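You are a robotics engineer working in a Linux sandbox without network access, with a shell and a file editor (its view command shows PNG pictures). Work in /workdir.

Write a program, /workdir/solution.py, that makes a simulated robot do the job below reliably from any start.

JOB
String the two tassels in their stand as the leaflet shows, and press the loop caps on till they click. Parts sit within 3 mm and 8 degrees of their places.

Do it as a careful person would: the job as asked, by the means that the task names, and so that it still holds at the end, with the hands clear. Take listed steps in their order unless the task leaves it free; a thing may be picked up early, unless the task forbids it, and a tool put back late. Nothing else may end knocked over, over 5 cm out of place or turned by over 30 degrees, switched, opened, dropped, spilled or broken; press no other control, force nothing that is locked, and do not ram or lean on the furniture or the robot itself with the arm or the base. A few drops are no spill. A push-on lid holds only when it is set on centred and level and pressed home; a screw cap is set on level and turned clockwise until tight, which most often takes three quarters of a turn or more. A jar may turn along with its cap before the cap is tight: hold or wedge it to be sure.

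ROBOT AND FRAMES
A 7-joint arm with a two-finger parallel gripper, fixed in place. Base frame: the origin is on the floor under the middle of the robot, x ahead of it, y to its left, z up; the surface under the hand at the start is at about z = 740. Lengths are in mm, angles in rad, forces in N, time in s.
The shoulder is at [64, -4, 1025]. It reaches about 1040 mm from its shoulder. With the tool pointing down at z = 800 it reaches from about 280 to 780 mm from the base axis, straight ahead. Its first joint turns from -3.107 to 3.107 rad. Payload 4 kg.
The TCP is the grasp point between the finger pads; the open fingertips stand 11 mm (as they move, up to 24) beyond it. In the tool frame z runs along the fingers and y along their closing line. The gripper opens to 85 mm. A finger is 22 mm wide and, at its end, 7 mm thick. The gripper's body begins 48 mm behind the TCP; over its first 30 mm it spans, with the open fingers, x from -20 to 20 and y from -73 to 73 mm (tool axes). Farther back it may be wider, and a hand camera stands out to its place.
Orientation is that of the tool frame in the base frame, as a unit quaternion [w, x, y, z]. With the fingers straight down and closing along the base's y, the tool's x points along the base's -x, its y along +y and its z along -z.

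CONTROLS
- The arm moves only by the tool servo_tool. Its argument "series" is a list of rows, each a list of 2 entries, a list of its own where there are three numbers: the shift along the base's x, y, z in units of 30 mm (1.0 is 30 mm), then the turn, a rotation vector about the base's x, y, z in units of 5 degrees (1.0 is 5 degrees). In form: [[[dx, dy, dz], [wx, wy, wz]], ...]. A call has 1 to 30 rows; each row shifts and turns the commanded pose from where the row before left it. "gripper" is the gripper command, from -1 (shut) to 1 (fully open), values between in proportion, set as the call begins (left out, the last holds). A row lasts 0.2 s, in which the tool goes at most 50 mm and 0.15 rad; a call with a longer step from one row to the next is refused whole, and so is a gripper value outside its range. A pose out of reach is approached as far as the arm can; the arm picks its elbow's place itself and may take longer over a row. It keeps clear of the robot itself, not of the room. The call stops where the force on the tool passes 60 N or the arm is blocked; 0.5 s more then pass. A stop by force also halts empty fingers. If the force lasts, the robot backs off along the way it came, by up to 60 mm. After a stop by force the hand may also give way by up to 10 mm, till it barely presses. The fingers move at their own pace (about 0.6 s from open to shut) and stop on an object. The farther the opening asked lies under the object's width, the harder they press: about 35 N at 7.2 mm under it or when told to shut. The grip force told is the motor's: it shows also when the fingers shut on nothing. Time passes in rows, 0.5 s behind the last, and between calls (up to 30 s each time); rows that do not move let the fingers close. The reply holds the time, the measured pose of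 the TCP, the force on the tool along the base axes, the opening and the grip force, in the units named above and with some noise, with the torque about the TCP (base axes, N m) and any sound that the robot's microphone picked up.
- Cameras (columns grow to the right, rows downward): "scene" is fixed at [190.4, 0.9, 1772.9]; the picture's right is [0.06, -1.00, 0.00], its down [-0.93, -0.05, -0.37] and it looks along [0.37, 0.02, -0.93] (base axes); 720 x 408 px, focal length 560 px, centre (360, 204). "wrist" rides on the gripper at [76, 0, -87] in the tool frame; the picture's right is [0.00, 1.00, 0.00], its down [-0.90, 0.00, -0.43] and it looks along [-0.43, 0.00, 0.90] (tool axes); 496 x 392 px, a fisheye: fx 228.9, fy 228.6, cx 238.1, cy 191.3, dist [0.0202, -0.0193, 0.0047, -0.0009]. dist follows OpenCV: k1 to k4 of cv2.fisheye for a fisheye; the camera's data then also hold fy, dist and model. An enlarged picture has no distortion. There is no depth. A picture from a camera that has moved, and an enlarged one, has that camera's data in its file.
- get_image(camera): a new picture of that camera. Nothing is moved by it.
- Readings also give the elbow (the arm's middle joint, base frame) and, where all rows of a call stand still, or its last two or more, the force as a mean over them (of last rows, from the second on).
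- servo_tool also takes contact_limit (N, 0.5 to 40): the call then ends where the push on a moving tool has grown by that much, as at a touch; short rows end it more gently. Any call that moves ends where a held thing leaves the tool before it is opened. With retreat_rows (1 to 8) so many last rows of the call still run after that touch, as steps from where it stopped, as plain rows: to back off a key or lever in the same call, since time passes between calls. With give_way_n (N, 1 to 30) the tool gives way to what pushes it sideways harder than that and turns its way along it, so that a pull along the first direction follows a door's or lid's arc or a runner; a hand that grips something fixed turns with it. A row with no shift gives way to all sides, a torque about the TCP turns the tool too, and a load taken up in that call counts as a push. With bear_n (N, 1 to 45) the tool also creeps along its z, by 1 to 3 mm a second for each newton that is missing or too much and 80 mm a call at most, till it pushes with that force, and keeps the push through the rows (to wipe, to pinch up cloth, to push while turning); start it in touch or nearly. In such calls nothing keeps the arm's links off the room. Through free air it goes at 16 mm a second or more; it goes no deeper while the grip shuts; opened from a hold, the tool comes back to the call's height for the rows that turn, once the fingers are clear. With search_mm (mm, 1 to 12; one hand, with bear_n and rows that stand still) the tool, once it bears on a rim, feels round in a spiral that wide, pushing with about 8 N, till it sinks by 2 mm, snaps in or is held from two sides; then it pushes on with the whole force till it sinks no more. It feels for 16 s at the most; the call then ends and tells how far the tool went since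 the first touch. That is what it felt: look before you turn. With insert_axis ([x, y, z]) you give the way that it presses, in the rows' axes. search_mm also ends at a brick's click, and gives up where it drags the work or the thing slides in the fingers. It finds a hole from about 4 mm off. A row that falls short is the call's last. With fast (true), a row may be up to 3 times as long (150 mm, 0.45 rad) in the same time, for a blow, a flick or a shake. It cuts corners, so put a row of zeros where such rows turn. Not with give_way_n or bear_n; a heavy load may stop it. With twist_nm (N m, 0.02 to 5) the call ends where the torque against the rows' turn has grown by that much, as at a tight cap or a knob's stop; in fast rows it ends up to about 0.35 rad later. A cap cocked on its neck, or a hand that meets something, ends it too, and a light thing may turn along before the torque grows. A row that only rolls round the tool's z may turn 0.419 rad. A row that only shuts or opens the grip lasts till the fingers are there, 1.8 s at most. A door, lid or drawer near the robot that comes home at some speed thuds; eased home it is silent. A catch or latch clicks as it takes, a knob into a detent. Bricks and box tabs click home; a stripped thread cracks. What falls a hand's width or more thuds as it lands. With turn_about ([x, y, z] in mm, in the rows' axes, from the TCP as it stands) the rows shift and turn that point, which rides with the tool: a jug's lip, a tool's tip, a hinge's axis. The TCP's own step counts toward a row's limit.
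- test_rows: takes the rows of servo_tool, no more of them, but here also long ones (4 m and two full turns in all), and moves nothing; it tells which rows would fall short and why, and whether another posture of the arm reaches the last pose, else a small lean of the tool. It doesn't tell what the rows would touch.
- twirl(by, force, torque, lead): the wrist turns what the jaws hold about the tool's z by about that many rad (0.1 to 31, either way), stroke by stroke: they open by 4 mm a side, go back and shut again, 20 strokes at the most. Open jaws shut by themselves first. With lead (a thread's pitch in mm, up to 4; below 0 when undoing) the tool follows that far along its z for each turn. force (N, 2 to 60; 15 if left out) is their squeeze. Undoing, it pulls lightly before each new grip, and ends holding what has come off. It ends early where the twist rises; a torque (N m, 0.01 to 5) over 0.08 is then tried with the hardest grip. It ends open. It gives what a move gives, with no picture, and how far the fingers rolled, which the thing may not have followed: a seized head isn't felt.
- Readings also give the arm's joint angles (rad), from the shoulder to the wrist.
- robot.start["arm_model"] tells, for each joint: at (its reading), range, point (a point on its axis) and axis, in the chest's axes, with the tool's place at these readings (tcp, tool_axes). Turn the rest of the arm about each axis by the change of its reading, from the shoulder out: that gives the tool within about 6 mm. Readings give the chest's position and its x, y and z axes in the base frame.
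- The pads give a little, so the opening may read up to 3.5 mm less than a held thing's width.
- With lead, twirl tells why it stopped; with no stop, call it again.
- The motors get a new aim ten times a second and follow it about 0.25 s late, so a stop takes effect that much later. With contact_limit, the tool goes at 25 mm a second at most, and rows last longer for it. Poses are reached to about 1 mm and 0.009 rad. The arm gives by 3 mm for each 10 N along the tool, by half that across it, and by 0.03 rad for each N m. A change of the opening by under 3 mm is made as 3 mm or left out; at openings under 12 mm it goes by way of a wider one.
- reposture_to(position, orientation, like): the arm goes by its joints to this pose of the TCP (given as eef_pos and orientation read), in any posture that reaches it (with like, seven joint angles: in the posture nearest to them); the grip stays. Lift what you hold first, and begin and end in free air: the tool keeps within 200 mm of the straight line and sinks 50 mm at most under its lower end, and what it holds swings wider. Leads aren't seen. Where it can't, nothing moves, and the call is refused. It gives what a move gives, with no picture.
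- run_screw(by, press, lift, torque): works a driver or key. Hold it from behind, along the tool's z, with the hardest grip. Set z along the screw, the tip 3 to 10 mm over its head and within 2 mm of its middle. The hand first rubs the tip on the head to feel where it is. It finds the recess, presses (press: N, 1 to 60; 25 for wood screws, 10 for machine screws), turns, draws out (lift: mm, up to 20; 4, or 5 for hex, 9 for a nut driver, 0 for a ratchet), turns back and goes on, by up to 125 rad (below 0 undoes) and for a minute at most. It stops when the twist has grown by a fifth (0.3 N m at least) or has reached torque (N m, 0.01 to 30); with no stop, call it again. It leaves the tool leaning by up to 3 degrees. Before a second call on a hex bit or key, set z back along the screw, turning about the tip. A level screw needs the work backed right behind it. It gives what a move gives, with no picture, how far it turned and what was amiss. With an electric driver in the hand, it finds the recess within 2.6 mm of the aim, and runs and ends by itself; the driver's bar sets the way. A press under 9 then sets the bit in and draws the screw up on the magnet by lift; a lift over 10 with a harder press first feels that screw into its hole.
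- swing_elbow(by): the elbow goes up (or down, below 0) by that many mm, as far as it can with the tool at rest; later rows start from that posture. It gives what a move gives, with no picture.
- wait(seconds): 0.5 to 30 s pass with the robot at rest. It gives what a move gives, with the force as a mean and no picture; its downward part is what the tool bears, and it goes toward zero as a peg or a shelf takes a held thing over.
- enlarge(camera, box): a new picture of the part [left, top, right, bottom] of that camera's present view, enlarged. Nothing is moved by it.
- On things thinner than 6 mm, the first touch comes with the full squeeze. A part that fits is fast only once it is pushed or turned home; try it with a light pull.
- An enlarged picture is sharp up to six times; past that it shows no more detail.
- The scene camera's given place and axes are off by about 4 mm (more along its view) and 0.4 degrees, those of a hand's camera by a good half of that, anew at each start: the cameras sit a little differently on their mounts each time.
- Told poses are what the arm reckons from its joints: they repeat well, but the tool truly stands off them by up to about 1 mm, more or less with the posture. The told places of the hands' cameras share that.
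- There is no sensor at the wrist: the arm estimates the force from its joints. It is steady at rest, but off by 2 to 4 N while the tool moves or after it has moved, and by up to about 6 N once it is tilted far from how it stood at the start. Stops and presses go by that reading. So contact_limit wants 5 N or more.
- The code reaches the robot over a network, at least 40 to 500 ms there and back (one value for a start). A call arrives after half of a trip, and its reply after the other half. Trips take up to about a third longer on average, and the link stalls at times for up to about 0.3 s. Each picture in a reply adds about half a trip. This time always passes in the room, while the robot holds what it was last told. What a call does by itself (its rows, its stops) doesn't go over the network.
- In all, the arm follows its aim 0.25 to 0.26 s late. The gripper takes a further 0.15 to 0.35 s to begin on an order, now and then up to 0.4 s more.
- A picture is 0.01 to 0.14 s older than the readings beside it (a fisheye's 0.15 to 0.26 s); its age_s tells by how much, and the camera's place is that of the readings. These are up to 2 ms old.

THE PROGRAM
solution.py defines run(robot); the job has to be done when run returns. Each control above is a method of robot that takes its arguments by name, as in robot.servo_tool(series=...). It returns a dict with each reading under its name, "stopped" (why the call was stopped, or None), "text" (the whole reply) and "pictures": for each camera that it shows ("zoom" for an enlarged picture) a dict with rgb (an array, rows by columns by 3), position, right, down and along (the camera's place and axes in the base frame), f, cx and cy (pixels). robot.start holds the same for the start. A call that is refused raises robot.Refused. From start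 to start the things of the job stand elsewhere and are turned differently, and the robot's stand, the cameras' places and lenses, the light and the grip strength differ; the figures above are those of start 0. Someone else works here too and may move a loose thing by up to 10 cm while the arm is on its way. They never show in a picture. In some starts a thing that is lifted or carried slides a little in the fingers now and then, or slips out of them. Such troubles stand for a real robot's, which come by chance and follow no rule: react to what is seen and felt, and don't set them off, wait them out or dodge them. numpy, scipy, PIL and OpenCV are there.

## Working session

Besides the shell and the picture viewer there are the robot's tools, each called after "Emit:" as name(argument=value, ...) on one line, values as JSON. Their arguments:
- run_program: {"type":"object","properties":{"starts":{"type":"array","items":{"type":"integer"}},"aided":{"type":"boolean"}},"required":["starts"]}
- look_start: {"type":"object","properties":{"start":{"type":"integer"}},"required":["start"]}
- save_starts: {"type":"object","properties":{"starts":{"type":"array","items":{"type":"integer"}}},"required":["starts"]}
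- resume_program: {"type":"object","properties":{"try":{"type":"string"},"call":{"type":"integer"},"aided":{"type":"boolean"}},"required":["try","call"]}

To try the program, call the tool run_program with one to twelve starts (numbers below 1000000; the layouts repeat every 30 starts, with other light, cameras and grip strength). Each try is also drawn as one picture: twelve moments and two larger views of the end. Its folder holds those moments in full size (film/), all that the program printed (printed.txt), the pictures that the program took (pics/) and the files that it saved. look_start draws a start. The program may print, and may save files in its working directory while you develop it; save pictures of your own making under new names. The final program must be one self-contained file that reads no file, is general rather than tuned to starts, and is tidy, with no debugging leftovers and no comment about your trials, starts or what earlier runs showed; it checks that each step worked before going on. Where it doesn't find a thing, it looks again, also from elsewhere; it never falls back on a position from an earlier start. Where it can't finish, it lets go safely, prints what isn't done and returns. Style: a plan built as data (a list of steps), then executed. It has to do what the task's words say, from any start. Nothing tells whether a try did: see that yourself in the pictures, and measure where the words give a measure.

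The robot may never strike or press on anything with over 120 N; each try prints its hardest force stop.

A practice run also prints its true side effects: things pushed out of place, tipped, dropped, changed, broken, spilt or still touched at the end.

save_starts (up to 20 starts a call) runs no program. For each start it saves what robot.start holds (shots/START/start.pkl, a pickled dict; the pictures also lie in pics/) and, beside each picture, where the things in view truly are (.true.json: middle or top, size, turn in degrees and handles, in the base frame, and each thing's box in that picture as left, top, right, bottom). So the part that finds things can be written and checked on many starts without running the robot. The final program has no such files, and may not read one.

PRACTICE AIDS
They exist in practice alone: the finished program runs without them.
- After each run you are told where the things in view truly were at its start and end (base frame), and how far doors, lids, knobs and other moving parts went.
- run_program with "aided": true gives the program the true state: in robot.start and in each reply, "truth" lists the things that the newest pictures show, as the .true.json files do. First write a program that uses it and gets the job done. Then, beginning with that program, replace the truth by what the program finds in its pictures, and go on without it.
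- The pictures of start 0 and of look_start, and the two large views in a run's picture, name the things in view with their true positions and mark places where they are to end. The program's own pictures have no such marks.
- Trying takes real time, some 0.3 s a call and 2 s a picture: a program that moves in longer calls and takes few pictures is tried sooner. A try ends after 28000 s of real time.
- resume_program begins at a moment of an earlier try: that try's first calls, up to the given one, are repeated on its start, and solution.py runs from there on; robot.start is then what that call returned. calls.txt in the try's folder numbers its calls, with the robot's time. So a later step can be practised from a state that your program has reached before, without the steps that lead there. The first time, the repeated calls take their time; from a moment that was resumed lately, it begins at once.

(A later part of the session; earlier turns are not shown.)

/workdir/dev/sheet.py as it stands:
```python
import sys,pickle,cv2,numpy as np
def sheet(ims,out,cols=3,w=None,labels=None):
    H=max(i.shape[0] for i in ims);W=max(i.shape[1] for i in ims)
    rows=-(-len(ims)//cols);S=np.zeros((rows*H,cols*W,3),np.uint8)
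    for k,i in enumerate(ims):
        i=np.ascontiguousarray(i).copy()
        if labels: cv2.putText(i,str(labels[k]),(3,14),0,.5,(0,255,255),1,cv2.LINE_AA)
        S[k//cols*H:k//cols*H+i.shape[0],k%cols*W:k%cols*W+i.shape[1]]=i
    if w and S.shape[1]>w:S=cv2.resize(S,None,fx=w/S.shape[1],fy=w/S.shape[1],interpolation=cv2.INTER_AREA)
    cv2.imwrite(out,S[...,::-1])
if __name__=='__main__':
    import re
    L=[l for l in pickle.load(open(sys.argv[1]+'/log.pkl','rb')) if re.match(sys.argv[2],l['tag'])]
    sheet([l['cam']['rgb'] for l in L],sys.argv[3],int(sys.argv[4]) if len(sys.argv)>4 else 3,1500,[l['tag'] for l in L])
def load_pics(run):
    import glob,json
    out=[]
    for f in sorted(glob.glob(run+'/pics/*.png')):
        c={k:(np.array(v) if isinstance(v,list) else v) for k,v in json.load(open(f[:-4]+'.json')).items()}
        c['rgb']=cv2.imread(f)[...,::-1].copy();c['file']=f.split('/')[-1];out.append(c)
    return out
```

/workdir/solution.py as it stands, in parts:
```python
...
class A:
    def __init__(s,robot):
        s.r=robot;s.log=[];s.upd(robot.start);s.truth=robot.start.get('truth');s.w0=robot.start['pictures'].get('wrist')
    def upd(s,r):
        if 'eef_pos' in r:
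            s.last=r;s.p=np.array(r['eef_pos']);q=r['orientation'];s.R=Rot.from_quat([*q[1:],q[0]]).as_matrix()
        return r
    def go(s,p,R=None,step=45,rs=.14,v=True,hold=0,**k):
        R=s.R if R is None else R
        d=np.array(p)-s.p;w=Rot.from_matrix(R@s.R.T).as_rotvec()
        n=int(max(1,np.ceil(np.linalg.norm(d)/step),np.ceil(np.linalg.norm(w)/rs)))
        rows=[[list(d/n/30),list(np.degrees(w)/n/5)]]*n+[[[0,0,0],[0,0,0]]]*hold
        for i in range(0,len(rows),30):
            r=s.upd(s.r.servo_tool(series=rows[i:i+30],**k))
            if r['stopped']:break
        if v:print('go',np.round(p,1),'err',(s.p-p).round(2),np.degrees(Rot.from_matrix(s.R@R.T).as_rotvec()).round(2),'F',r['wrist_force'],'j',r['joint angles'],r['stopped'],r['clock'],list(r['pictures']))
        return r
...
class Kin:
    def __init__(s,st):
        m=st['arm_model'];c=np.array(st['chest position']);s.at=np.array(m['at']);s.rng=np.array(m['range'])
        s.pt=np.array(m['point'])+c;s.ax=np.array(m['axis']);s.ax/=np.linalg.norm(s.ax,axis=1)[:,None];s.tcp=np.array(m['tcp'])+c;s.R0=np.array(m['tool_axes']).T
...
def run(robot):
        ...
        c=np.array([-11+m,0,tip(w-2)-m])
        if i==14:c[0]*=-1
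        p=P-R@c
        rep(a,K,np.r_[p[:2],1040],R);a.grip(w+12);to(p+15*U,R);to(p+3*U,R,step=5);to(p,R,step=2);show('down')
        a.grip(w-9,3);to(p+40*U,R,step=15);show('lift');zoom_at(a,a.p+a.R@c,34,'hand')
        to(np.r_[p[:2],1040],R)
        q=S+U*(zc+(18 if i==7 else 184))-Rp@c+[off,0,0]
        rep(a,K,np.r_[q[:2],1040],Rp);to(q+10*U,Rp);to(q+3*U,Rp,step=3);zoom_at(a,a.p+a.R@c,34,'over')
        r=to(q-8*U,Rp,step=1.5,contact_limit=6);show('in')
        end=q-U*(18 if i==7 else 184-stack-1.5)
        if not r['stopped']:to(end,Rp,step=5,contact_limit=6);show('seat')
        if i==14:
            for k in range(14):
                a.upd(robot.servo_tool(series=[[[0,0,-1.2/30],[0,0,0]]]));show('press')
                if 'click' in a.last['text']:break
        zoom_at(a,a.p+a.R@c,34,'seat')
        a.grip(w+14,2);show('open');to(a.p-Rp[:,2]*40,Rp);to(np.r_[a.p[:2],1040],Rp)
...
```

Emit:
run_program(starts=[1], aided=true)

```text
start 1: the program crashed; ended at 192 s after 138 calls; force stops 0; side effects: none; picture: runs/007_start1/film.png
truly, at the start (base frame, mm): tassel skirt middle [705.0, 313.0, 841.0], turned -80.0 degrees; ruff middle [708.0, 79.0, 755.0], turned 155.0 degrees; bell mould middle [528.0, 135.0, 763.0], turned 28.0 degrees; collar middle [570.0, 307.0, 753.0], turned -108.0 degrees; ball mould middle [458.0, 145.0, 753.0], turned -22.0 degrees; disc bead middle [434.0, 67.0, 744.0], turned -73.0 degrees; small bead middle [484.0, 230.0, 750.0], turned -75.0 degrees; tassel skirt middle [719.0, -183.0, 841.0], turned 41.0 degrees; ruff middle [493.0, -261.0, 754.0], turned 29.0 degrees; bell mould middle [362.0, -289.0, 755.0], turned -117.0 degrees; collar middle [590.0, -345.0, 753.0], turned -28.0 degrees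; ball mould middle [614.0, -469.0, 762.0], turned -3.0 degrees; disc bead middle [708.0, -404.0, 753.0], turned -109.0 degrees; small bead middle [703.0, -324.0, 757.0], turned -24.0 degrees; loop cap middle [636.0, 79.0, 757.0], turned 107.0 degrees; loop cap middle [644.0, -197.0, 757.0], turned 117.0 degrees
truly, at the end (base frame, mm): tassel skirt middle [705.0, 313.0, 841.0], turned -80.0 degrees; ruff middle [574.0, -130.0, 847.0], turned 128.0 degrees; bell mould middle [527.0, 132.0, 763.0], turned -2.0 degrees; collar middle [570.0, 307.0, 753.0], turned -108.0 degrees; ball mould middle [458.0, 145.0, 753.0], turned -22.0 degrees; disc bead middle [434.0, 67.0, 744.0], turned -73.0 degrees; small bead middle [484.0, 230.0, 750.0], turned -75.0 degrees; tassel skirt middle [573.0, -130.0, 861.0], turned 36.0 degrees; ruff middle [493.0, -261.0, 754.0], turned 29.0 degrees; collar middle [573.0, -130.0, 858.0], turned -21.0 degrees; ball mould middle [574.0, -130.0, 876.0], turned 19.0 degrees; disc bead middle [815.0, 27.0, 753.0], turned -31.0 degrees; small bead middle [573.0, -130.0, 898.0], turned -17.0 degrees; loop cap middle [636.0, 79.0, 757.0], turned 107.0 degrees; loop cap middle [644.0, -197.0, 757.0], turned 117.0 degrees; tassel stand middle [574.0, -66.0, 768.0], turned -90.0 degrees
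1 None []
grip 16 23.5 35.2 [0.9, -0.1, -1.9] 152.0
lift [ 702.9 -400.7  817. ] [0.4, -0.8, -4.4] 23.5 35.6 None []
rep [-0.19  0.15  0.    1.94  0.26  0.4  -0.37] [-0.162, 0.152, 0.031, 1.943, 0.232, 0.401, -0.337] [-0.5  0.5 -0.1] 158.0 None
in [ 570.7 -127.1  980.1] [1.4, -0.6, -3.4] 23.5 34.7 stopped in row 8: the force on the tool changed by as much as was asked; the commanded pose now lies on the row's line, as far along as the tool got ["stopped in row 8: the force on the tool changed by as much as was asked; the commanded pose now lies on the row's line, as far along as the tool got"]
grip 39 39.7 0.1 [1.5, -0.6, -3.4] 164.3
open [ 570.2 -127.9  979.9] [1.5, -0.6, -3.4] 39.7 0.1 None ['mean force: [1.49, -0.51, -3.42]']
[{'name': 'tassel skirt', 'centre': [573.0, -130.0, 861.0], 'size': [50.0, 50.0, 184.0], 'yaw': 36.0, 'tilt': 0, 'foot_top_z': [769.0, 953.0]}]
rep [-0.47  0.56  0.    1.33  0.    0.59  0.  ] [-0.473, 0.562, -0.01, 1.325, 0.016, 0.593, -0.007] [ 0.1 -0.  -0.3] 168.8 None
grip 33 33.6 0.2 [1.4, -1.0, -3.3] 169.8
down [ 696.1 -320.3  776.4] [2.8, -1.4, -3.3] 33.6 0.0 None []
grip 12 20.0 35.9 [2.0, -0.3, -3.3] 176.0
lift [ 697.  -320.4  816.4] [0.0, -0.4, -5.6] 20.0 35.9 None []
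rep [-0.19  0.15  0.    1.95  0.26  0.4  -0.37] [-0.162, 0.145, 0.03, 1.948, 0.246, 0.401, -0.358] [-0.1  0.1  0.4] 181.6 None
in [ 567.6 -126.9  971.5] [0.7, -0.9, -3.1] 20.0 36.2 None []
seat [ 567.8 -126.9  955.3] [1.1, -1.2, -2.3] 20.0 35.4 None []
grip 35 34.8 0.0 [1.3, -0.5, -3.5] 189.4
open [ 567.7 -127.   955.3] [1.3, -0.5, -3.5] 34.8 0.0 None ['mean force: [1.26, -0.65, -3.34]']
[{'name': 'tassel skirt', 'centre': [573.0, -130.0, 861.0], 'size': [50.0, 50.0, 184.0], 'yaw': 36.0, 'tilt': 0, 'foot_top_z': [769.0, 953.0]}, {'name': 'small bead', 'centre': [573.0, -130.0, 898.0], 'size': [21.0, 20.0, 16.0], 'yaw': -17.0, 'tilt': 0, 'foot_top_z': [890.0, 906.0]}]
Traceback (most recent call last):
  File "solution.py", line 85, in run
    rep(a,K,np.r_[p[:2],1040],R);a.grip(w+12);to(p+15*U,R);to(p+3*U,R,step=5);to(p,R,step=2);show('down')
    ~~~^^^^^^^^^^^^^^^^^^^^^^^^^
  File "solution.py", line 61, in rep
    q=K.ik(np.array(p,float),R)[0];x=Rot.from_matrix(R).as_quat()
      ~~~~~~~~~~~~~~~~~~~~~~~~~^^^
IndexError: list index out of range
```

```bash
cd /workdir; grep "^down\|^lift\|^in\|^seat" runs/007_start1/printed.txt | cut -c1-170; cd dev; python3 -c "
from sheet import *
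P=[p for p in load_pics('../runs/007_start1') if 'zoom' in p['file']]
sheet([P[i]['rgb'] for i in (0,2,3,4,5,6,9,10,12,13,15,16,17,18,19)],'../a.png',5,1500)
"
```

```text
down [ 713.9 -181.7  816.5] [0.3, -0.6, 4.5] 56.0 0.0 None []
lift [ 710.8 -181.6  847.1] [2.3, -1.0, -6.1] 42.9 34.6 None []
in [ 568.6 -128.   842.2] [2.5, -3.2, -1.9] 42.9 35.2 None []
seat [ 567.6 -128.4  836.8] [1.1, -1.2, -1.5] 42.9 35.0 stopped in row 3: the force on the tool changed by as much as was asked; the commanded pose now lies on the row's 
down [703.1  78.  774.2] [3.0, -2.4, -2.2] 64.7 0.0 None []
lift [703.6  78.3 814.5] [1.0, -1.7, -3.9] 49.9 27.4 None []
in [ 569.6 -128.   970. ] [0.3, -0.2, -2.3] 49.9 27.5 None []
seat [ 569.8 -128.6  866.2] [0.0, -1.0, 0.0] 49.9 28.2 None []
down [522.4 133.4 775.9] [1.7, -3.1, -0.9] 54.5 0.0 None []
lift [522.8 133.1 814.5] [1.8, -2.7, -3.7] 41.5 34.8 None []
in [ 569.6 -127.5  970.9] [0.9, -0.9, -2.6] 33.1 0.0 None []
seat [ 570.4 -126.8  879.6] [-0.3, 0.0, -2.5] 33.1 0.1 None []
down [ 584.2 -342.   776.4] [0.0, -0.5, -2.7] 42.0 0.0 None []
lift [ 584.1 -341.6  815.5] [1.5, 0.4, -4.7] 28.7 34.9 None []
in [ 569.5 -127.   979.4] [1.7, -1.3, -4.0] 28.7 35.2 stopped in row 8: the force on the tool changed by as much as was asked; the commanded pose now lies on the row's li
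down [ 608.1 -464.5  776.9] [0.6, -0.4, -4.1] 44.4 0.1 None []
lift [ 608.1 -464.3  817.6] [0.4, 0.5, -5.0] 30.4 34.3 None []
in [ 567.3 -126.9  973.4] [2.7, -1.7, -2.5] 30.4 34.5 None []
seat [ 567.4 -126.7  919.6] [0.5, -0.2, -2.9] 30.4 35.0 None []
down [ 702.4 -401.   776.3] [1.8, -1.0, -2.6] 37.1 0.1 None []
lift [ 702.9 -400.7  817. ] [0.4, -0.8, -4.4] 23.5 35.6 None []
in [ 570.7 -127.1  980.1] [1.4, -0.6, -3.4] 23.5 34.7 stopped in row 8: the force on the tool changed by as much as was asked; the commanded pose now lies on the row's li
down [ 696.1 -320.3  776.4] [2.8, -1.4, -3.3] 33.6 0.0 None []
lift [ 697.  -320.4  816.4] [0.0, -0.4, -5.6] 20.0 35.9 None []
in [ 567.6 -126.9  971.5] [0.7, -0.9, -3.1] 20.0 36.2 None []
seat [ 567.8 -126.9  955.3] [1.1, -1.2, -2.3] 20.0 35.4 None []
```

View /workdir/a.png

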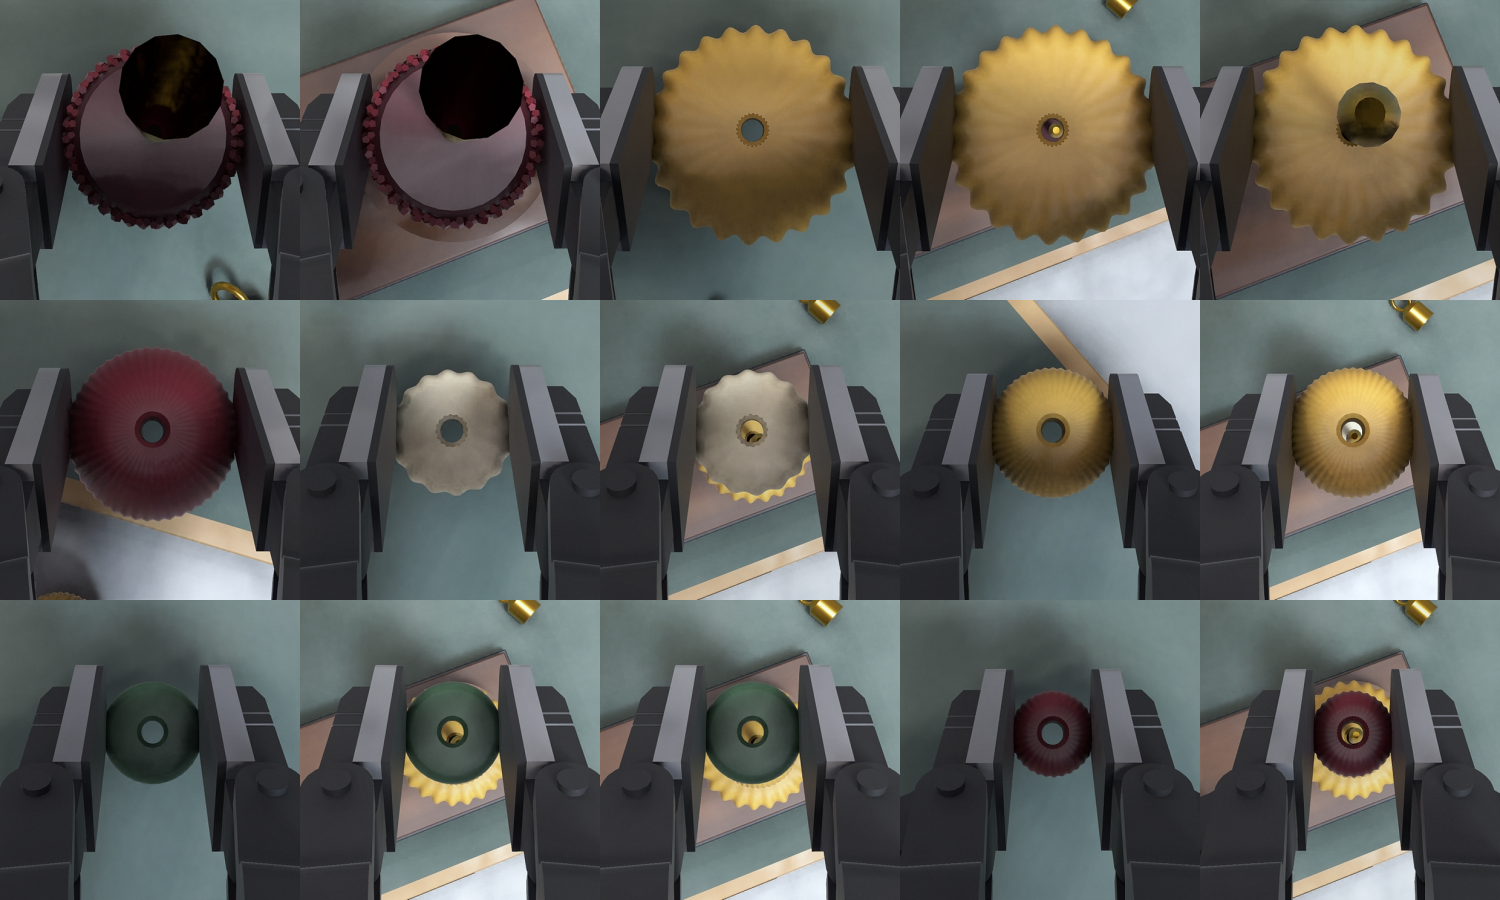

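```bash
cd /workdir; mkdir -p src; cat > src/p1_base.py <<'E'
"""String two tie-back tassels in their stand and press the loop caps on.

Things are found by colour in the wrist camera's pictures and measured by fitting their outlines.
The hand holds a part at a slant, so that the stem passes in front of the gripper's body.
Lengths are in mm, forces in N and angles in degrees, except for joint angles (rad).
"""
from dataclasses import dataclass
from functools import cached_property
from itertools import product

import cv2
import numpy as np
from scipy.ndimage import gaussian_filter1d
from scipy.spatial.transform import Rotation

UP = np.array([0.0, 0.0, 1.0])


class Setback(Exception):
    """An attempt at a step went wrong; the step can be tried afresh."""


# ---------------------------------------------------------------- geometry

@dataclass(frozen=True, eq=False)
class Pose:
    """A frame: its axes as columns, and its origin."""
    axes: np.ndarray
    at: np.ndarray

    def __call__(self, points):
        return np.asarray(points, float) @ self.axes.T + self.at

    def __matmul__(self, other):
        return Pose(self.axes @ other.axes, self(other.at))

    def local(self, points):
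        return (np.asarray(points, float) - self.at) @ self.axes

    def inverse(self):
        return Pose(self.axes.T, -self.at @ self.axes)

    def moved(self, shift):
        return Pose(self.axes, self.at + shift)

    @property
    def z(self):
        return self.axes[:, 2]


def unit(vectors):
    return vectors / (np.linalg.norm(vectors, axis=-1, keepdims=True) + 1e-12)


def ramp(values, low, high):
    return np.clip((values - low) / (high - low), 0.0, 1.0)


def wrapped(angle, period=360.0):
    return (angle + period / 2) % period - period / 2


def heading(vector):
    return np.degrees(np.arctan2(vector[1], vector[0]))


def angle_between(a, b):
    return np.degrees(np.arccos(np.clip(unit(a) @ unit(b), -1.0, 1.0)))


def turn(order, angles):
    return Rotation.from_euler(order, angles, degrees=True).as_matrix()


def axes_along(z):
    """The base axes, tipped the shortest way onto a new z."""
    return turn("ZYZ", [heading(z), angle_between(z, UP), -heading(z)])


def hand_axes(azimuth, slant, roll=0.0):
    """Tool axes with the camera's side toward azimuth and the fingers slanted that way."""
    return turn("ZXY", [azimuth, roll, -slant]) @ np.diag([1.0, -1.0, -1.0])


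def hand_angles(axes):
    """The inverse of hand_axes."""
    azimuth, roll, pitch = Rotation.from_matrix(axes * [1, -1, -1]).as_euler("ZXY", degrees=True)
    return np.array([azimuth, -pitch, roll])


def ring(radius, z, count):
    angles = np.linspace(0, 2 * np.pi, count, endpoint=False)
    return np.column_stack([radius * np.cos(angles), radius * np.sin(angles), np.full(count, z)])


def lathe(profile, count):
    return np.vstack([ring(radius, z, count) for radius, z in profile])


def rectangle(half, z, spacing):
    """Points round a rectangle, anticlockwise."""
    corners = np.array([(1, 1), (-1, 1), (-1, -1), (1, -1), (1, 1)]) * half
    sides = [np.linspace(a, b, int(np.linalg.norm(b - a) / spacing), endpoint=False)
             for a, b in zip(corners, corners[1:])]
    return np.pad(np.vstack(sides), ((0, 0), (0, 1)), constant_values=z)


def extent(profile, cosines):
    """How far a turned shape reaches along directions that have these cosines to its axis."""
    cosines = np.clip(cosines, -1.0, 1.0)[..., None]
    return (profile[:, 1] * cosines + profile[:, 0] * np.sqrt(1 - cosines ** 2)).max(axis=-1)


# ---------------------------------------------------------------- the kit

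@dataclass(frozen=True, eq=False)
class Kind:
    """A sort of part. Its frame lies in the middle of its foot, with z along its hole."""
    name: str
    colour: str
    profile: np.ndarray         # (radius, z) from foot to top
    waist: float                # the z at which it is gripped
    reversible: bool = False
    roughness: float = 0.0      # how far its ribs stand out of the profile

    @property
    def height(self):
        return self.profile[-1, 1]

    @property
    def middle(self):
        return UP * self.height / 2

    @property
    def width(self):
        return 2 * np.interp(self.waist, self.profile[:, 1], self.profile[:, 0])


def bead(name, colour, height, radii, roughness=0.0):
    """A part that is the same either way up, from its radii between waist and end."""
    levels = np.array([0.0, 0.3, 0.55, 0.75, 0.9, 1.0])
    profile = np.column_stack([np.r_[radii[:0:-1], radii], np.r_[1 - levels[:0:-1], 1 + levels] * height / 2])
    return Kind(name, colour, profile, height / 2, True, roughness)


SKIRT = Kind("tassel skirt", "red", np.array([(25.0, 0), (20.6, 66.5), (17.5, 70)]), 52.0, roughness=0.4)
RUFF = bead("ruff", "yellow", 13, [26.0, 25.8, 25.3, 24.3, 22.2, 18.0], roughness=1.0)
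BELL = Kind("bell mould", "red", np.array([(20.0, 0), (20.9, 2.9), (21.1, 7.1), (20.3, 12.9), (18.6, 18.6),
                                           (15.9, 22.9), (13.4, 25.7), (11.3, 27.5), (6.0, 29)]), 7.0)
COLLAR = bead("collar", "cream", 9, [15.0, 14.9, 14.6, 14.2, 13.3, 11.0], roughness=0.6)
BALL = bead("ball mould", "yellow", 27, [15.9, 15.55, 14.45, 12.95, 10.6, 6.0])
DISC = bead("disc bead", "green", 9, [12.25, 12.15, 11.85, 11.35, 10.7, 9.0])
SMALL = bead("small bead", "red", 16, [10.35, 10.15, 9.55, 8.8, 7.6, 5.0])
CAP = Kind("loop cap", "brass", np.array([(8.2, 0), (8.2, 13), (3.5, 17)]), 10.5)
KINDS = (SKIRT, RUFF, BELL, COLLAR, BALL, DISC, SMALL, CAP)     # in the leaflet's order

BORE, CHAMFER = 2.75, 1.0
STEM_RADIUS, STEM_TOP = 2.0, 183.8
LOOP_Z, LOOP_RADIUS, LOOP_WIRE = 23.0, 6.7, 1.2

TABLE_Z, MAT_Z = 740.0, 749.0
MAT_HALF = np.array([158.0, 425.0])     # the mat's x points away from the robot
MAT_BORDER = 8.0
STAND_HALF = np.array([39.0, 111.0])
STAND_PLATE, STAND_TOP = 20.0, 38.0
SOCKET_Y = (65.0, -65.0)
SOCKET_RADII = (28.0, 32.7)
LEAFLET = np.array([(160.0, 225.0, -9.0), (160.0, -225.0, -9.0), (335.0, -225.0, 240.0), (335.0, 225.0, 240.0)])


def stem_profile(start):
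    """The skirt's stem from a height upward."""
    return np.array([(STEM_RADIUS, start), (STEM_RADIUS, STEM_TOP - 2.4), (0.8, STEM_TOP)])


def loop_line(count):
    """The middle of the wire of a cap's loop, which lies in the cap's y-z plane."""
    return ring(LOOP_RADIUS, 0.0, count)[:, [2, 0, 1]] + LOOP_Z * UP


def seat_height(kind):
    """The height of a strung part's foot over the skirt's foot."""
    return sum(below.height for below in KINDS[:KINDS.index(kind)])


@dataclass(eq=False)
class Part:
    kind: Kind
    pose: Pose

    @property
    def middle(self):
        return self.pose(self.kind.middle)


E
cat > src/p3_arm.py <<'E'
# ---------------------------------------------------------------- the arm

CRUISE_Z = 1015.0       # an empty hand with its TCP at this height clears everything on the table
UPPER_ARM, FOREARM, HAND_LENGTH = 420.8, 314.3, 309.5
WRIST_REACH = (275.0, 724.0)
WIDE_OPEN = 85.0
CAMERA = Pose(np.array([[0, -0.9029, -0.4298], [1, 0, 0], [0, -0.4298, 0.9029]]), np.array([75.6, -0.5, -87.5]))
STILL = [[0.0, 0.0, 0.0], [0.0, 0.0, 0.0]]


class Arm:
    """Moves the tool by poses and takes pictures with its camera."""

    def __init__(self, robot):
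        self.robot = robot
        first_joint = robot.start["arm_model"]["point"][0]
        self.shoulder = np.array(robot.start["chest position"]) + [first_joint[0], first_joint[1], 0.0]
        self.lens = robot.start["pictures"]["wrist"]
        self.mount = Pose(np.eye(3), np.zeros(3))       # the true camera in the frame of the told one
        self.cast = np.zeros(3, np.float32)
        self.note(robot.start)
        self.aim = self.pose

    def note(self, reply):
        self.reply = reply
        w, x, y, z = reply["orientation"]
        self.pose = Pose(Rotation.from_quat([x, y, z, w]).as_matrix(), np.array(reply["eef_pos"], float))

    def wrist(self, pose):
        return pose.at - HAND_LENGTH * pose.z - self.shoulder

    def posture(self, pose):
        """Joint angles with the elbow up that reach a pose, or None."""
        wrist = self.wrist(pose)
        distance, outward = np.linalg.norm(wrist), np.hypot(*wrist[:2])
        if not WRIST_REACH[0] < distance < WRIST_REACH[1] or outward < 200:
            return None
        elbow = np.arccos((distance ** 2 - UPPER_ARM ** 2 - FOREARM ** 2) / (2 * UPPER_ARM * FOREARM))
        swing = np.arctan2(wrist[1], wrist[0])
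        lean = np.arctan2(outward, wrist[2]) - np.arctan2(FOREARM * np.sin(elbow), UPPER_ARM + FOREARM * np.cos(elbow))
        hand = Rotation.from_euler("ZY", [swing, lean + elbow]).as_matrix().T @ pose.axes * [-1, -1, 1]
        options = [(-np.arctan2(s * hand[1, 2], s * hand[0, 2]), s * np.arccos(np.clip(hand[2, 2], -1, 1)),
                    -np.arctan2(s * hand[2, 1], -s * hand[2, 0])) for s in (1, -1)]
        options = [q for q in options if np.all(np.abs(q) < (2.95, 1.97, 2.95))]
        if not options:
            return None
        return np.r_[swing, lean, 0.0, elbow, min(options, key=lambda q: abs(q[0]) + abs(q[2]))]

    def above(self, pose, height):
        """A pose raised to a height, and drawn in if that takes it out of reach."""
        raised = pose.moved(UP * max(0.0, height - pose.at[2]))
        wrist = self.wrist(raised)
        excess = np.hypot(*wrist[:2]) - np.sqrt((WRIST_REACH[1] - 8) ** 2 - wrist[2] ** 2)
        return raised.moved(-max(0.0, excess) * unit(wrist * [1, 1, 0]))

    def rows(self, path):
        return [[((b.at - a.at) / 30).tolist(),
                 (Rotation.from_matrix(b.axes @ a.axes.T).as_rotvec(degrees=True) / 5).tolist()]
                for a, b in zip([self.aim, *path], path)]

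    def can_follow(self, path):
        stride = -(-len(path) // 30)
        return "fall short" not in self.robot.test_rows(series=self.rows(path[::-stride][::-1]))["text"]

    def follow(self, path, **options):
        """Goes through the poses, one a row. True if nothing stopped it."""
        for first in range(0, len(path), 30):
            piece, start = path[first:first + 30], self.aim
            self.note(self.robot.servo_tool(series=self.rows(piece), **options))
            self.aim = piece[-1]
            if self.reply["stopped"] or np.linalg.norm(self.pose.at - self.aim.at) > 25:
                way = unit(self.aim.at - start.at)
                reached = start.moved(way * (way @ (self.pose.at - start.at)))
                self.aim = reached if "contact_limit" in options else self.pose
                return False
        return True

    def line(self, goal, step=40.0):
        twist = Rotation.from_matrix(goal.axes @ self.aim.axes.T).as_rotvec()
        shift = goal.at - self.aim.at
        count = int(np.ceil(max(np.linalg.norm(shift) / step, np.linalg.norm(twist) / 0.12, 1)))
        return [Pose(Rotation.from_rotvec(twist * share).as_matrix() @ self.aim.axes, self.aim.at + shift * share)
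                for share in np.arange(1, count + 1) / count]

    def arc(self, goal):
        """A path that swings the wrist round the shoulder and never winds the hand past its stop."""
        def polar(pose):
            wrist, (azimuth, slant, roll) = self.wrist(pose), hand_angles(pose.axes)
            bearing = heading(wrist)
            return np.array([bearing, np.hypot(*wrist[:2]), pose.at[2], wrapped(azimuth - bearing), slant, roll])

        def cartesian(bearing, outward, height, azimuth, slant, roll):
            axes = hand_axes(bearing + azimuth, slant, roll)
            at = self.shoulder + turn("Z", bearing)[:, 0] * outward + HAND_LENGTH * axes[:, 2]
            return Pose(axes, np.r_[at[:2], height])

        count = 1
        while True:
            path = [cartesian(*values) for values in np.linspace(polar(self.aim), polar(goal), count + 1)[1:]]
            longest = (np.linalg.norm(self.rows(path), axis=2) / (1.4, 1.5)).max()
            if longest <= 1:
                return path
            count = int(count * longest) + 1

    def go(self, goal, step=40.0):
        """A straight move through free air."""
        if not self.follow(self.line(goal, step)):
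            raise Setback(f"a move was cut short ({self.reply['stopped']})")

    def feel(self, shift, step, limit):
        """A straight move that ends at a touch. True if it went all the way."""
        return self.follow(self.line(self.aim.moved(shift), step), contact_limit=limit)

    def settle(self, goal, tolerance=0.4):
        """Goes to a nearby pose and trims what the joints' coarse steps leave over."""
        self.go(goal, 15.0)
        for _ in range(5):
            error = goal.at - self.pose.at
            if np.linalg.norm(error * [1, 1, 0.5]) < tolerance:
                break
            self.go(self.aim.moved(np.clip(0.75 * error, -2, 2)))

    def rise(self, height=CRUISE_Z):
        if self.aim.at[2] < height - 2:
            self.go(self.above(self.aim, height))

    def reposture(self, goal):
        """Goes to a pose by the joints, into the elbow-up posture. True if that was possible."""
        x, y, z, w = Rotation.from_matrix(goal.axes).as_quat().tolist()
        joints = self.posture(goal)
        if joints is None:
            return False
        try:
            self.note(self.robot.reposture_to(position=goal.at.tolist(), orientation=[w, x, y, z],
                                              like=joints.tolist()))
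        except self.robot.Refused:
            return False
        self.aim = self.pose
        return not self.reply["stopped"]

    def travel(self, goal, onward=()):
        """Crosses over the table to a high pose, in a posture from which the onward poses can be reached."""
        self.rise(goal.at[2])
        path = self.arc(goal)
        if self.can_follow([*path, *onward]):
            if not self.follow(path):
                raise Setback(f"a move was cut short ({self.reply['stopped']})")
            return
        self.rise(goal.at[2] + 70)
        if not (self.reposture(self.above(goal, goal.at[2] + 70)) and self.can_follow([goal, *onward])):
            raise Setback("the arm finds no way to a pose")
        self.go(goal)

    def outlook(self, point, aside=0.0):
        """A high pose from which the camera looks down on a point."""
        offset = point - self.shoulder
        distance = np.hypot(*offset[:2])
        axes = hand_axes(heading(offset), np.interp(distance, (300, 550, 900), (0, 25, 50)))
        at = self.shoulder + unit(offset * [1, 1, 0]) * max(distance - 50, 230) + aside * axes[:, 1]
        return self.above(Pose(axes, np.r_[at[:2], CRUISE_Z]), CRUISE_Z)

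    def overlook(self, point, aside=0.0):
        """Takes the empty hand over a point, and unwinds the arm if it has become twisted."""
        goal = self.outlook(point, aside)
        self.travel(goal)
        joints = self.reply["joint angles"]
        if abs(joints[2]) > 0.9 or abs(joints[4]) > 1.7:
            self.rise(CRUISE_Z + 70)
            self.reposture(self.aim)
            self.go(goal)

    def open_to(self, width):
        self.note(self.robot.servo_tool(series=[STILL] * 2, gripper=float(np.clip(2 * width / WIDE_OPEN - 1, -1, 1))))

    def look(self, point, radius):
        """An enlarged picture of what lies within a radius of a point."""
        x, y, z = (self.pose @ CAMERA).local(point)
        scale = self.lens["f"] * np.arctan2(np.hypot(x, y), z) / (np.hypot(x, y) + 1e-9)
        size = np.array(self.lens["rgb"].shape[1::-1])
        half = max(size[0] / 12, self.lens["f"] * np.arctan(radius / np.linalg.norm([x, y, z])))
        centre = np.clip([self.lens["cx"] + scale * x, self.lens["cy"] + scale * y], half, size - half)
        self.note(self.robot.wait(seconds=0.5))
        reply = self.robot.enlarge(camera="wrist", box=np.r_[centre - half, centre + half].tolist())
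        return View(reply["pictures"]["zoom"], self.mount, self.cast)


E
cat > dev/collect.py <<'E'
import pickle
class View:
    def __init__(s,pic,*a): s.pic=pic
def run(robot):
    arm=Arm(robot);T=[t for t in robot.start['truth'] if t['name']!='tassel stand'];log=[]
    def keep(v,tag,**k):
        pic=dict(v.pic);pic['rgb']=cv2.imencode('.png',pic['rgb'])[1]
        log.append(dict(tag=tag,pic=pic,R=arm.pose.axes,p=arm.pose.at,opening=arm.reply['opening'],**k));print(tag,arm.reply['joint angles'],(arm.pose.at-arm.aim.at).round(1),arm.reply['clock'],file=open('j.txt','a'))
    T.sort(key=lambda t:heading(np.array(t['centre'])-arm.shoulder))
    arm.overlook(np.mean([t['centre'] for t in T],0))
    keep(arm.look(arm.pose((0,0,0)),55),'fingers')
    keep(arm.look(arm.pose((CAMERA.at+370*CAMERA.z)),330),'over')
    for i,t in enumerate(T):
        P=np.array(t['centre'])
        arm.overlook(P,-50)
        if i%2==0:keep(arm.look(P,230),'wide',T=T)
        keep(arm.look(P,110 if t['name']=='tassel skirt' else 40),'A',t=t)
        arm.go(arm.aim.moved(100*arm.aim.axes[:,1]))
        keep(arm.look(P,110 if t['name']=='tassel skirt' else 40),'B',t=t)
    pickle.dump(log,open('log.pkl','wb'))
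E
cat src/p1_base.py src/p3_arm.py dev/collect.py > solution.py; df -h . | tail -1
```

```text
/dev/vda        252G  1.5G   80G   2% /
```

Emit:
run_program(starts=[3,4,5,9,14,17], aided=true)

```text
start 3: the program ran to its end; ended at 121 s after 134 calls; force stops 0; side effects: none; picture: runs/008_start3/film.png
truly, at the start (base frame, mm): tassel skirt middle [693.0, 327.0, 841.0], turned 171.0 degrees; ruff middle [438.0, 167.0, 746.0], turned -155.0 degrees; bell mould middle [510.0, 345.0, 763.0], turned -15.0 degrees; collar middle [693.0, 173.0, 753.0], turned 129.0 degrees; ball mould middle [777.0, 342.0, 762.0], turned 80.0 degrees; disc bead middle [730.0, 79.0, 753.0], turned -95.0 degrees; small bead middle [546.0, 452.0, 757.0], turned 104.0 degrees; tassel skirt middle [666.0, -247.0, 841.0], turned -166.0 degrees; ruff middle [666.0, -382.0, 755.0], turned 139.0 degrees; bell mould middle [486.0, -128.0, 760.0], turned -102.0 degrees; collar middle [416.0, -409.0, 744.0], turned -18.0 degrees; ball mould middle [695.0, -89.0, 762.0], turned 142.0 degrees; disc bead middle [677.0, -171.0, 753.0], turned -9.0 degrees; small bead middle [784.0, -187.0, 757.0], turned 64.0 degrees; loop cap middle [587.0, 391.0, 757.0], turned 137.0 degrees; loop cap middle [735.0, -177.0, 757.0], turned -18.0 degrees
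truly, at the end (base frame, mm): tassel skirt middle [693.0, 327.0, 841.0], turned 171.0 degrees; ruff middle [438.0, 167.0, 746.0], turned -155.0 degrees; bell mould middle [510.0, 345.0, 763.0], turned -15.0 degrees; collar middle [693.0, 173.0, 753.0], turned 129.0 degrees; ball mould middle [777.0, 342.0, 762.0], turned 80.0 degrees; disc bead middle [730.0, 79.0, 753.0], turned -95.0 degrees; small bead middle [546.0, 452.0, 757.0], turned 104.0 degrees; tassel skirt middle [666.0, -247.0, 841.0], turned -166.0 degrees; ruff middle [666.0, -382.0, 755.0], turned 139.0 degrees; bell mould middle [486.0, -128.0, 760.0], turned -102.0 degrees; collar middle [416.0, -409.0, 744.0], turned -18.0 degrees; ball mould middle [695.0, -89.0, 762.0], turned 142.0 degrees; disc bead middle [677.0, -171.0, 753.0], turned -9.0 degrees; small bead middle [784.0, -187.0, 757.0], turned 64.0 degrees; loop cap middle [587.0, 391.0, 757.0], turned 137.0 degrees; loop cap middle [735.0, -177.0, 757.0], turned -18.0 degrees

start 4: the program ran to its end; ended at 137 s after 134 calls; force stops 0; side effects: none; picture: runs/008_start4/film.png
truly, at the start (base frame, mm): tassel skirt middle [490.0, 384.0, 841.0], turned -69.0 degrees; ruff middle [655.0, 350.0, 755.0], turned 117.0 degrees; bell mould middle [561.0, 520.0, 763.0], turned -121.0 degrees; collar middle [375.0, 394.0, 744.0], turned -139.0 degrees; ball mould middle [677.0, 444.0, 762.0], turned -15.0 degrees; disc bead middle [399.0, 341.0, 744.0], turned 56.0 degrees; small bead middle [507.0, 604.0, 757.0], turned 159.0 degrees; tassel skirt middle [630.0, -94.0, 841.0], turned -81.0 degrees; ruff middle [560.0, -234.0, 755.0], turned 54.0 degrees; bell mould middle [720.0, -120.0, 763.0],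 turned -29.0 degrees; collar middle [704.0, 53.0, 753.0], turned -97.0 degrees; ball mould middle [384.0, -17.0, 755.0], turned -141.0 degrees; disc bead middle [463.0, -124.0, 753.0], turned -173.0 degrees; small bead middle [694.0, -28.0, 757.0], turned 47.0 degrees; loop cap middle [500.0, 462.0, 757.0], turned 164.0 degrees; loop cap middle [682.0, 108.0, 757.0], turned 21.0 degrees
truly, at the end (base frame, mm): tassel skirt middle [490.0, 384.0, 841.0], turned -69.0 degrees; ruff middle [655.0, 350.0, 755.0], turned 117.0 degrees; bell mould middle [561.0, 520.0, 763.0], turned -121.0 degrees; collar middle [375.0, 394.0, 744.0], turned -139.0 degrees; ball mould middle [677.0, 444.0, 762.0], turned -15.0 degrees; small bead middle [507.0, 604.0, 757.0], turned 159.0 degrees; tassel skirt middle [630.0, -94.0, 841.0], turned -81.0 degrees; ruff middle [560.0, -234.0, 755.0], turned 54.0 degrees; bell mould middle [720.0, -120.0, 763.0], turned -29.0 degrees; collar middle [704.0, 53.0, 753.0], turned -97.0 degrees; ball mould middle [384.0, -17.0, 755.0], turned -141.0 degrees; disc bead middle [463.0, -124.0, 753.0], turned -173.0 degrees; small bead middle [694.0, -28.0, 757.0], turned 47.0 degrees; loop cap middle [500.0, 462.0, 757.0], turned 164.0 degrees; loop cap middle [682.0, 108.0, 757.0], turned 21.0 degrees; tassel stand middle [524.0, 184.0, 768.0], turned -90.0 degrees

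start 5: the program ran to its end; ended at 128 s after 135 calls; force stops 0; side effects: none; picture: runs/008_start5/film.png
truly, at the start (base frame, mm): tassel skirt middle [930.0, -85.0, 841.0], turned -108.0 degrees; ruff middle [605.0, 117.0, 746.0], turned -104.0 degrees; bell mould middle [718.0, -213.0, 763.0], turned 103.0 degrees; collar middle [810.0, -273.0, 753.0], turned -135.0 degrees; ball mould middle [702.0, -305.0, 762.0], turned -93.0 degrees; disc bead middle [740.0, -139.0, 753.0], turned 119.0 degrees; small bead middle [604.0, -103.0, 757.0], turned 47.0 degrees; tassel skirt middle [344.0, -593.0, 841.0], turned -165.0 degrees; ruff middle [284.0, -341.0, 746.0], turned -50.0 degrees; bell mould middle [320.0, -445.0, 763.0], turned 166.0 degrees; collar middle [362.0, -279.0, 744.0], turned -145.0 degrees; ball mould middle [393.0, -345.0, 762.0], turned -22.0 degrees; disc bead middle [561.0, -413.0, 753.0], turned -57.0 degrees; small bead middle [513.0, -573.0, 757.0], turned 4.0 degrees; loop cap middle [637.0, -41.0, 748.0], turned -73.0 degrees; loop cap middle [628.0, -448.0, 757.0], turned -2.0 degrees
truly, at the end (base frame, mm): tassel skirt middle [930.0, -85.0, 841.0], turned -108.0 degrees; ruff middle [605.0, 117.0, 746.0], turned -104.0 degrees; bell mould middle [718.0, -213.0, 763.0], turned 103.0 degrees; collar middle [810.0, -273.0, 753.0], turned -135.0 degrees; ball mould middle [702.0, -305.0, 762.0], turned -93.0 degrees; disc bead middle [740.0, -139.0, 753.0], turned 119.0 degrees; small bead middle [604.0, -103.0, 757.0], turned 47.0 degrees; tassel skirt middle [344.0, -593.0, 841.0], turned -165.0 degrees; ruff middle [284.0, -341.0, 746.0], turned -50.0 degrees; bell mould middle [320.0,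 -445.0, 763.0], turned 166.0 degrees; collar middle [362.0, -279.0, 744.0], turned -145.0 degrees; ball mould middle [393.0, -345.0, 762.0], turned -22.0 degrees; disc bead middle [561.0, -413.0, 753.0], turned -57.0 degrees; small bead middle [513.0, -573.0, 757.0], turned 4.0 degrees; loop cap middle [637.0, -41.0, 748.0], turned -73.0 degrees; loop cap middle [628.0, -448.0, 757.0], turned -2.0 degrees

start 9: the program ran to its end; ended at 172 s after 137 calls; force stops 0; side effects: none; picture: runs/008_start9/film.png
truly, at the start (base frame, mm): tassel skirt middle [329.0, 415.0, 758.0], turned -95.0 degrees; ruff middle [654.0, 102.0, 755.0], turned 155.0 degrees; bell mould middle [558.0, 167.0, 763.0], turned 80.0 degrees; collar middle [442.0, 210.0, 750.0], turned -126.0 degrees; ball mould middle [693.0, 256.0, 762.0], turned 107.0 degrees; disc bead middle [444.0, 122.0, 750.0], turned -90.0 degrees; small bead middle [724.0, 369.0, 757.0], turned 32.0 degrees; tassel skirt middle [715.0, -365.0, 841.0], turned -3.0 degrees; ruff middle [490.0, -389.0, 755.0], turned 51.0 degrees; bell mould middle [648.0, -376.0, 763.0], turned -156.0 degrees; collar middle [688.0, -210.0, 753.0], turned -41.0 degrees; ball mould middle [473.0, -188.0, 762.0], turned 180.0 degrees; disc bead middle [616.0, -128.0, 753.0], turned -92.0 degrees; small bead middle [605.0, -235.0, 757.0], turned 151.0 degrees; loop cap middle [568.0, 426.0, 748.0], turned 102.0 degrees; loop cap middle [712.0, -129.0, 757.0], turned -112.0 degrees
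truly, at the end (base frame, mm): tassel skirt middle [329.0, 415.0, 758.0], turned -95.0 degrees; ruff middle [654.0, 102.0, 755.0], turned 155.0 degrees; bell mould middle [558.0, 167.0, 763.0], turned 80.0 degrees; collar middle [442.0, 210.0, 750.0], turned -126.0 degrees; ball mould middle [693.0, 256.0, 762.0], turned 107.0 degrees; disc bead middle [444.0, 122.0, 750.0], turned -90.0 degrees; small bead middle [724.0, 369.0, 757.0], turned 32.0 degrees; tassel skirt middle [715.0, -365.0, 841.0], turned -3.0 degrees; ruff middle [490.0, -389.0, 755.0], turned 51.0 degrees; bell mould middle [648.0, -376.0, 763.0], turned -156.0 degrees; collar middle [688.0, -210.0, 753.0], turned -41.0 degrees; ball mould middle [473.0, -188.0, 762.0], turned 180.0 degrees; disc bead middle [616.0, -128.0, 753.0], turned -92.0 degrees; small bead middle [605.0, -235.0, 757.0], turned 151.0 degrees; loop cap middle [568.0, 426.0, 748.0], turned 102.0 degrees; loop cap middle [712.0, -129.0, 757.0], turned -112.0 degrees

start 14: the program ran to its end; ended at 125 s after 134 calls; force stops 0; side effects: none; picture: runs/008_start14/film.png
truly, at the start (base frame, mm): tassel skirt middle [692.0, -595.0, 841.0], turned 94.0 degrees; ruff middle [489.0, -498.0, 755.0], turned 174.0 degrees; bell mould middle [555.0, -656.0, 763.0], turned -67.0 degrees; collar middle [575.0, -479.0, 753.0], turned -162.0 degrees; ball mould middle [653.0, -661.0, 762.0], turned -2.0 degrees; disc bead middle [444.0, -584.0, 753.0], turned -46.0 degrees; small bead middle [411.0, -535.0, 757.0], turned 75.0 degrees; tassel skirt middle [148.0, -319.0, 832.0], turned -25.0 degrees; ruff middle [-127.0, -559.0, 755.0], turned 70.0 degrees; bell mould middle [59.0, -615.0,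 763.0], turned 79.0 degrees; collar middle [-55.0, -296.0, 744.0], turned -73.0 degrees; ball mould middle [-66.0, -667.0, 762.0], turned 50.0 degrees; disc bead middle [253.0, -614.0, 753.0], turned 46.0 degrees; small bead middle [93.0, -254.0, 748.0], turned 149.0 degrees; loop cap middle [418.0, -376.0, 748.0], turned -76.0 degrees; loop cap middle [320.0, -645.0, 757.0], turned -177.0 degrees
truly, at the end (base frame, mm): tassel skirt middle [692.0, -595.0, 841.0], turned 94.0 degrees; ruff middle [489.0, -498.0, 755.0], turned 174.0 degrees; bell mould middle [555.0, -656.0, 763.0], turned -67.0 degrees; collar middle [575.0, -479.0, 753.0], turned -162.0 degrees; ball mould middle [653.0, -661.0, 762.0], turned -2.0 degrees; disc bead middle [444.0, -584.0, 753.0], turned -46.0 degrees; small bead middle [411.0, -535.0, 757.0], turned 75.0 degrees; ruff middle [-127.0, -559.0, 755.0], turned 70.0 degrees; bell mould middle [59.0, -615.0, 763.0], turned 79.0 degrees; collar middle [-55.0, -296.0, 744.0], turned -73.0 degrees; ball mould middle [-66.0, -667.0, 762.0], turned 50.0 degrees; disc bead middle [253.0, -614.0, 753.0], turned 46.0 degrees; loop cap middle [418.0, -376.0, 748.0], turned -76.0 degrees; loop cap middle [320.0, -645.0, 757.0], turned -177.0 degrees; tassel stand middle [284.0, -474.0, 768.0], turned -180.0 degrees; tassel work board middle [284.0, -559.0, 744.0], turned 180.0 degrees

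start 17: the program ran to its end; ended at 134 s after 134 calls; force stops 0; side effects: none; picture: runs/008_start17/film.png
truly, at the start (base frame, mm): tassel skirt middle [689.0, 253.0, 841.0], turned 89.0 degrees; ruff middle [541.0, 195.0, 755.0], turned 31.0 degrees; bell mould middle [420.0, 60.0, 755.0], turned 134.0 degrees; collar middle [743.0, -45.0, 753.0], turned 4.0 degrees; ball mould middle [675.0, 181.0, 762.0], turned 61.0 degrees; disc bead middle [737.0, 27.0, 753.0], turned -130.0 degrees; small bead middle [698.0, 132.0, 757.0], turned -12.0 degrees; tassel skirt middle [748.0, -281.0, 841.0], turned 113.0 degrees; ruff middle [683.0, -561.0, 755.0], turned -74.0 degrees; bell mould middle [422.0, -470.0, 755.0], turned -130.0 degrees; collar middle [727.0, -495.0, 753.0], turned -162.0 degrees; ball mould middle [658.0, -408.0, 762.0], turned -25.0 degrees; disc bead middle [730.0, -186.0, 753.0], turned -14.0 degrees; small bead middle [637.0, -496.0, 757.0], turned 88.0 degrees; loop cap middle [496.0, -56.0, 757.0], turned -111.0 degrees; loop cap middle [487.0, -320.0, 749.0], turned 123.0 degrees
truly, at the end (base frame, mm): tassel skirt middle [689.0, 253.0, 841.0], turned 89.0 degrees; ruff middle [541.0, 195.0, 755.0], turned 31.0 degrees; bell mould middle [420.0, 60.0, 755.0], turned 134.0 degrees; collar middle [743.0, -45.0, 753.0], turned 4.0 degrees; ball mould middle [675.0, 181.0, 762.0], turned 61.0 degrees; disc bead middle [737.0, 27.0, 753.0], turned -130.0 degrees; small bead middle [698.0, 132.0, 757.0], turned -12.0 degrees; tassel skirt middle [748.0, -281.0, 841.0], turned 113.0 degrees; ruff middle [683.0, -561.0, 755.0], turned -74.0 degrees; bell mould middle [422.0, -470.0, 755.0], turned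 -130.0 degrees; collar middle [727.0, -495.0, 753.0], turned -162.0 degrees; ball mould middle [658.0, -408.0, 762.0], turned -25.0 degrees; disc bead middle [730.0, -186.0, 753.0], turned -14.0 degrees; small bead middle [637.0, -496.0, 757.0], turned 88.0 degrees; loop cap middle [496.0, -56.0, 757.0], turned -111.0 degrees; loop cap middle [487.0, -320.0, 749.0], turned 123.0 degrees
```

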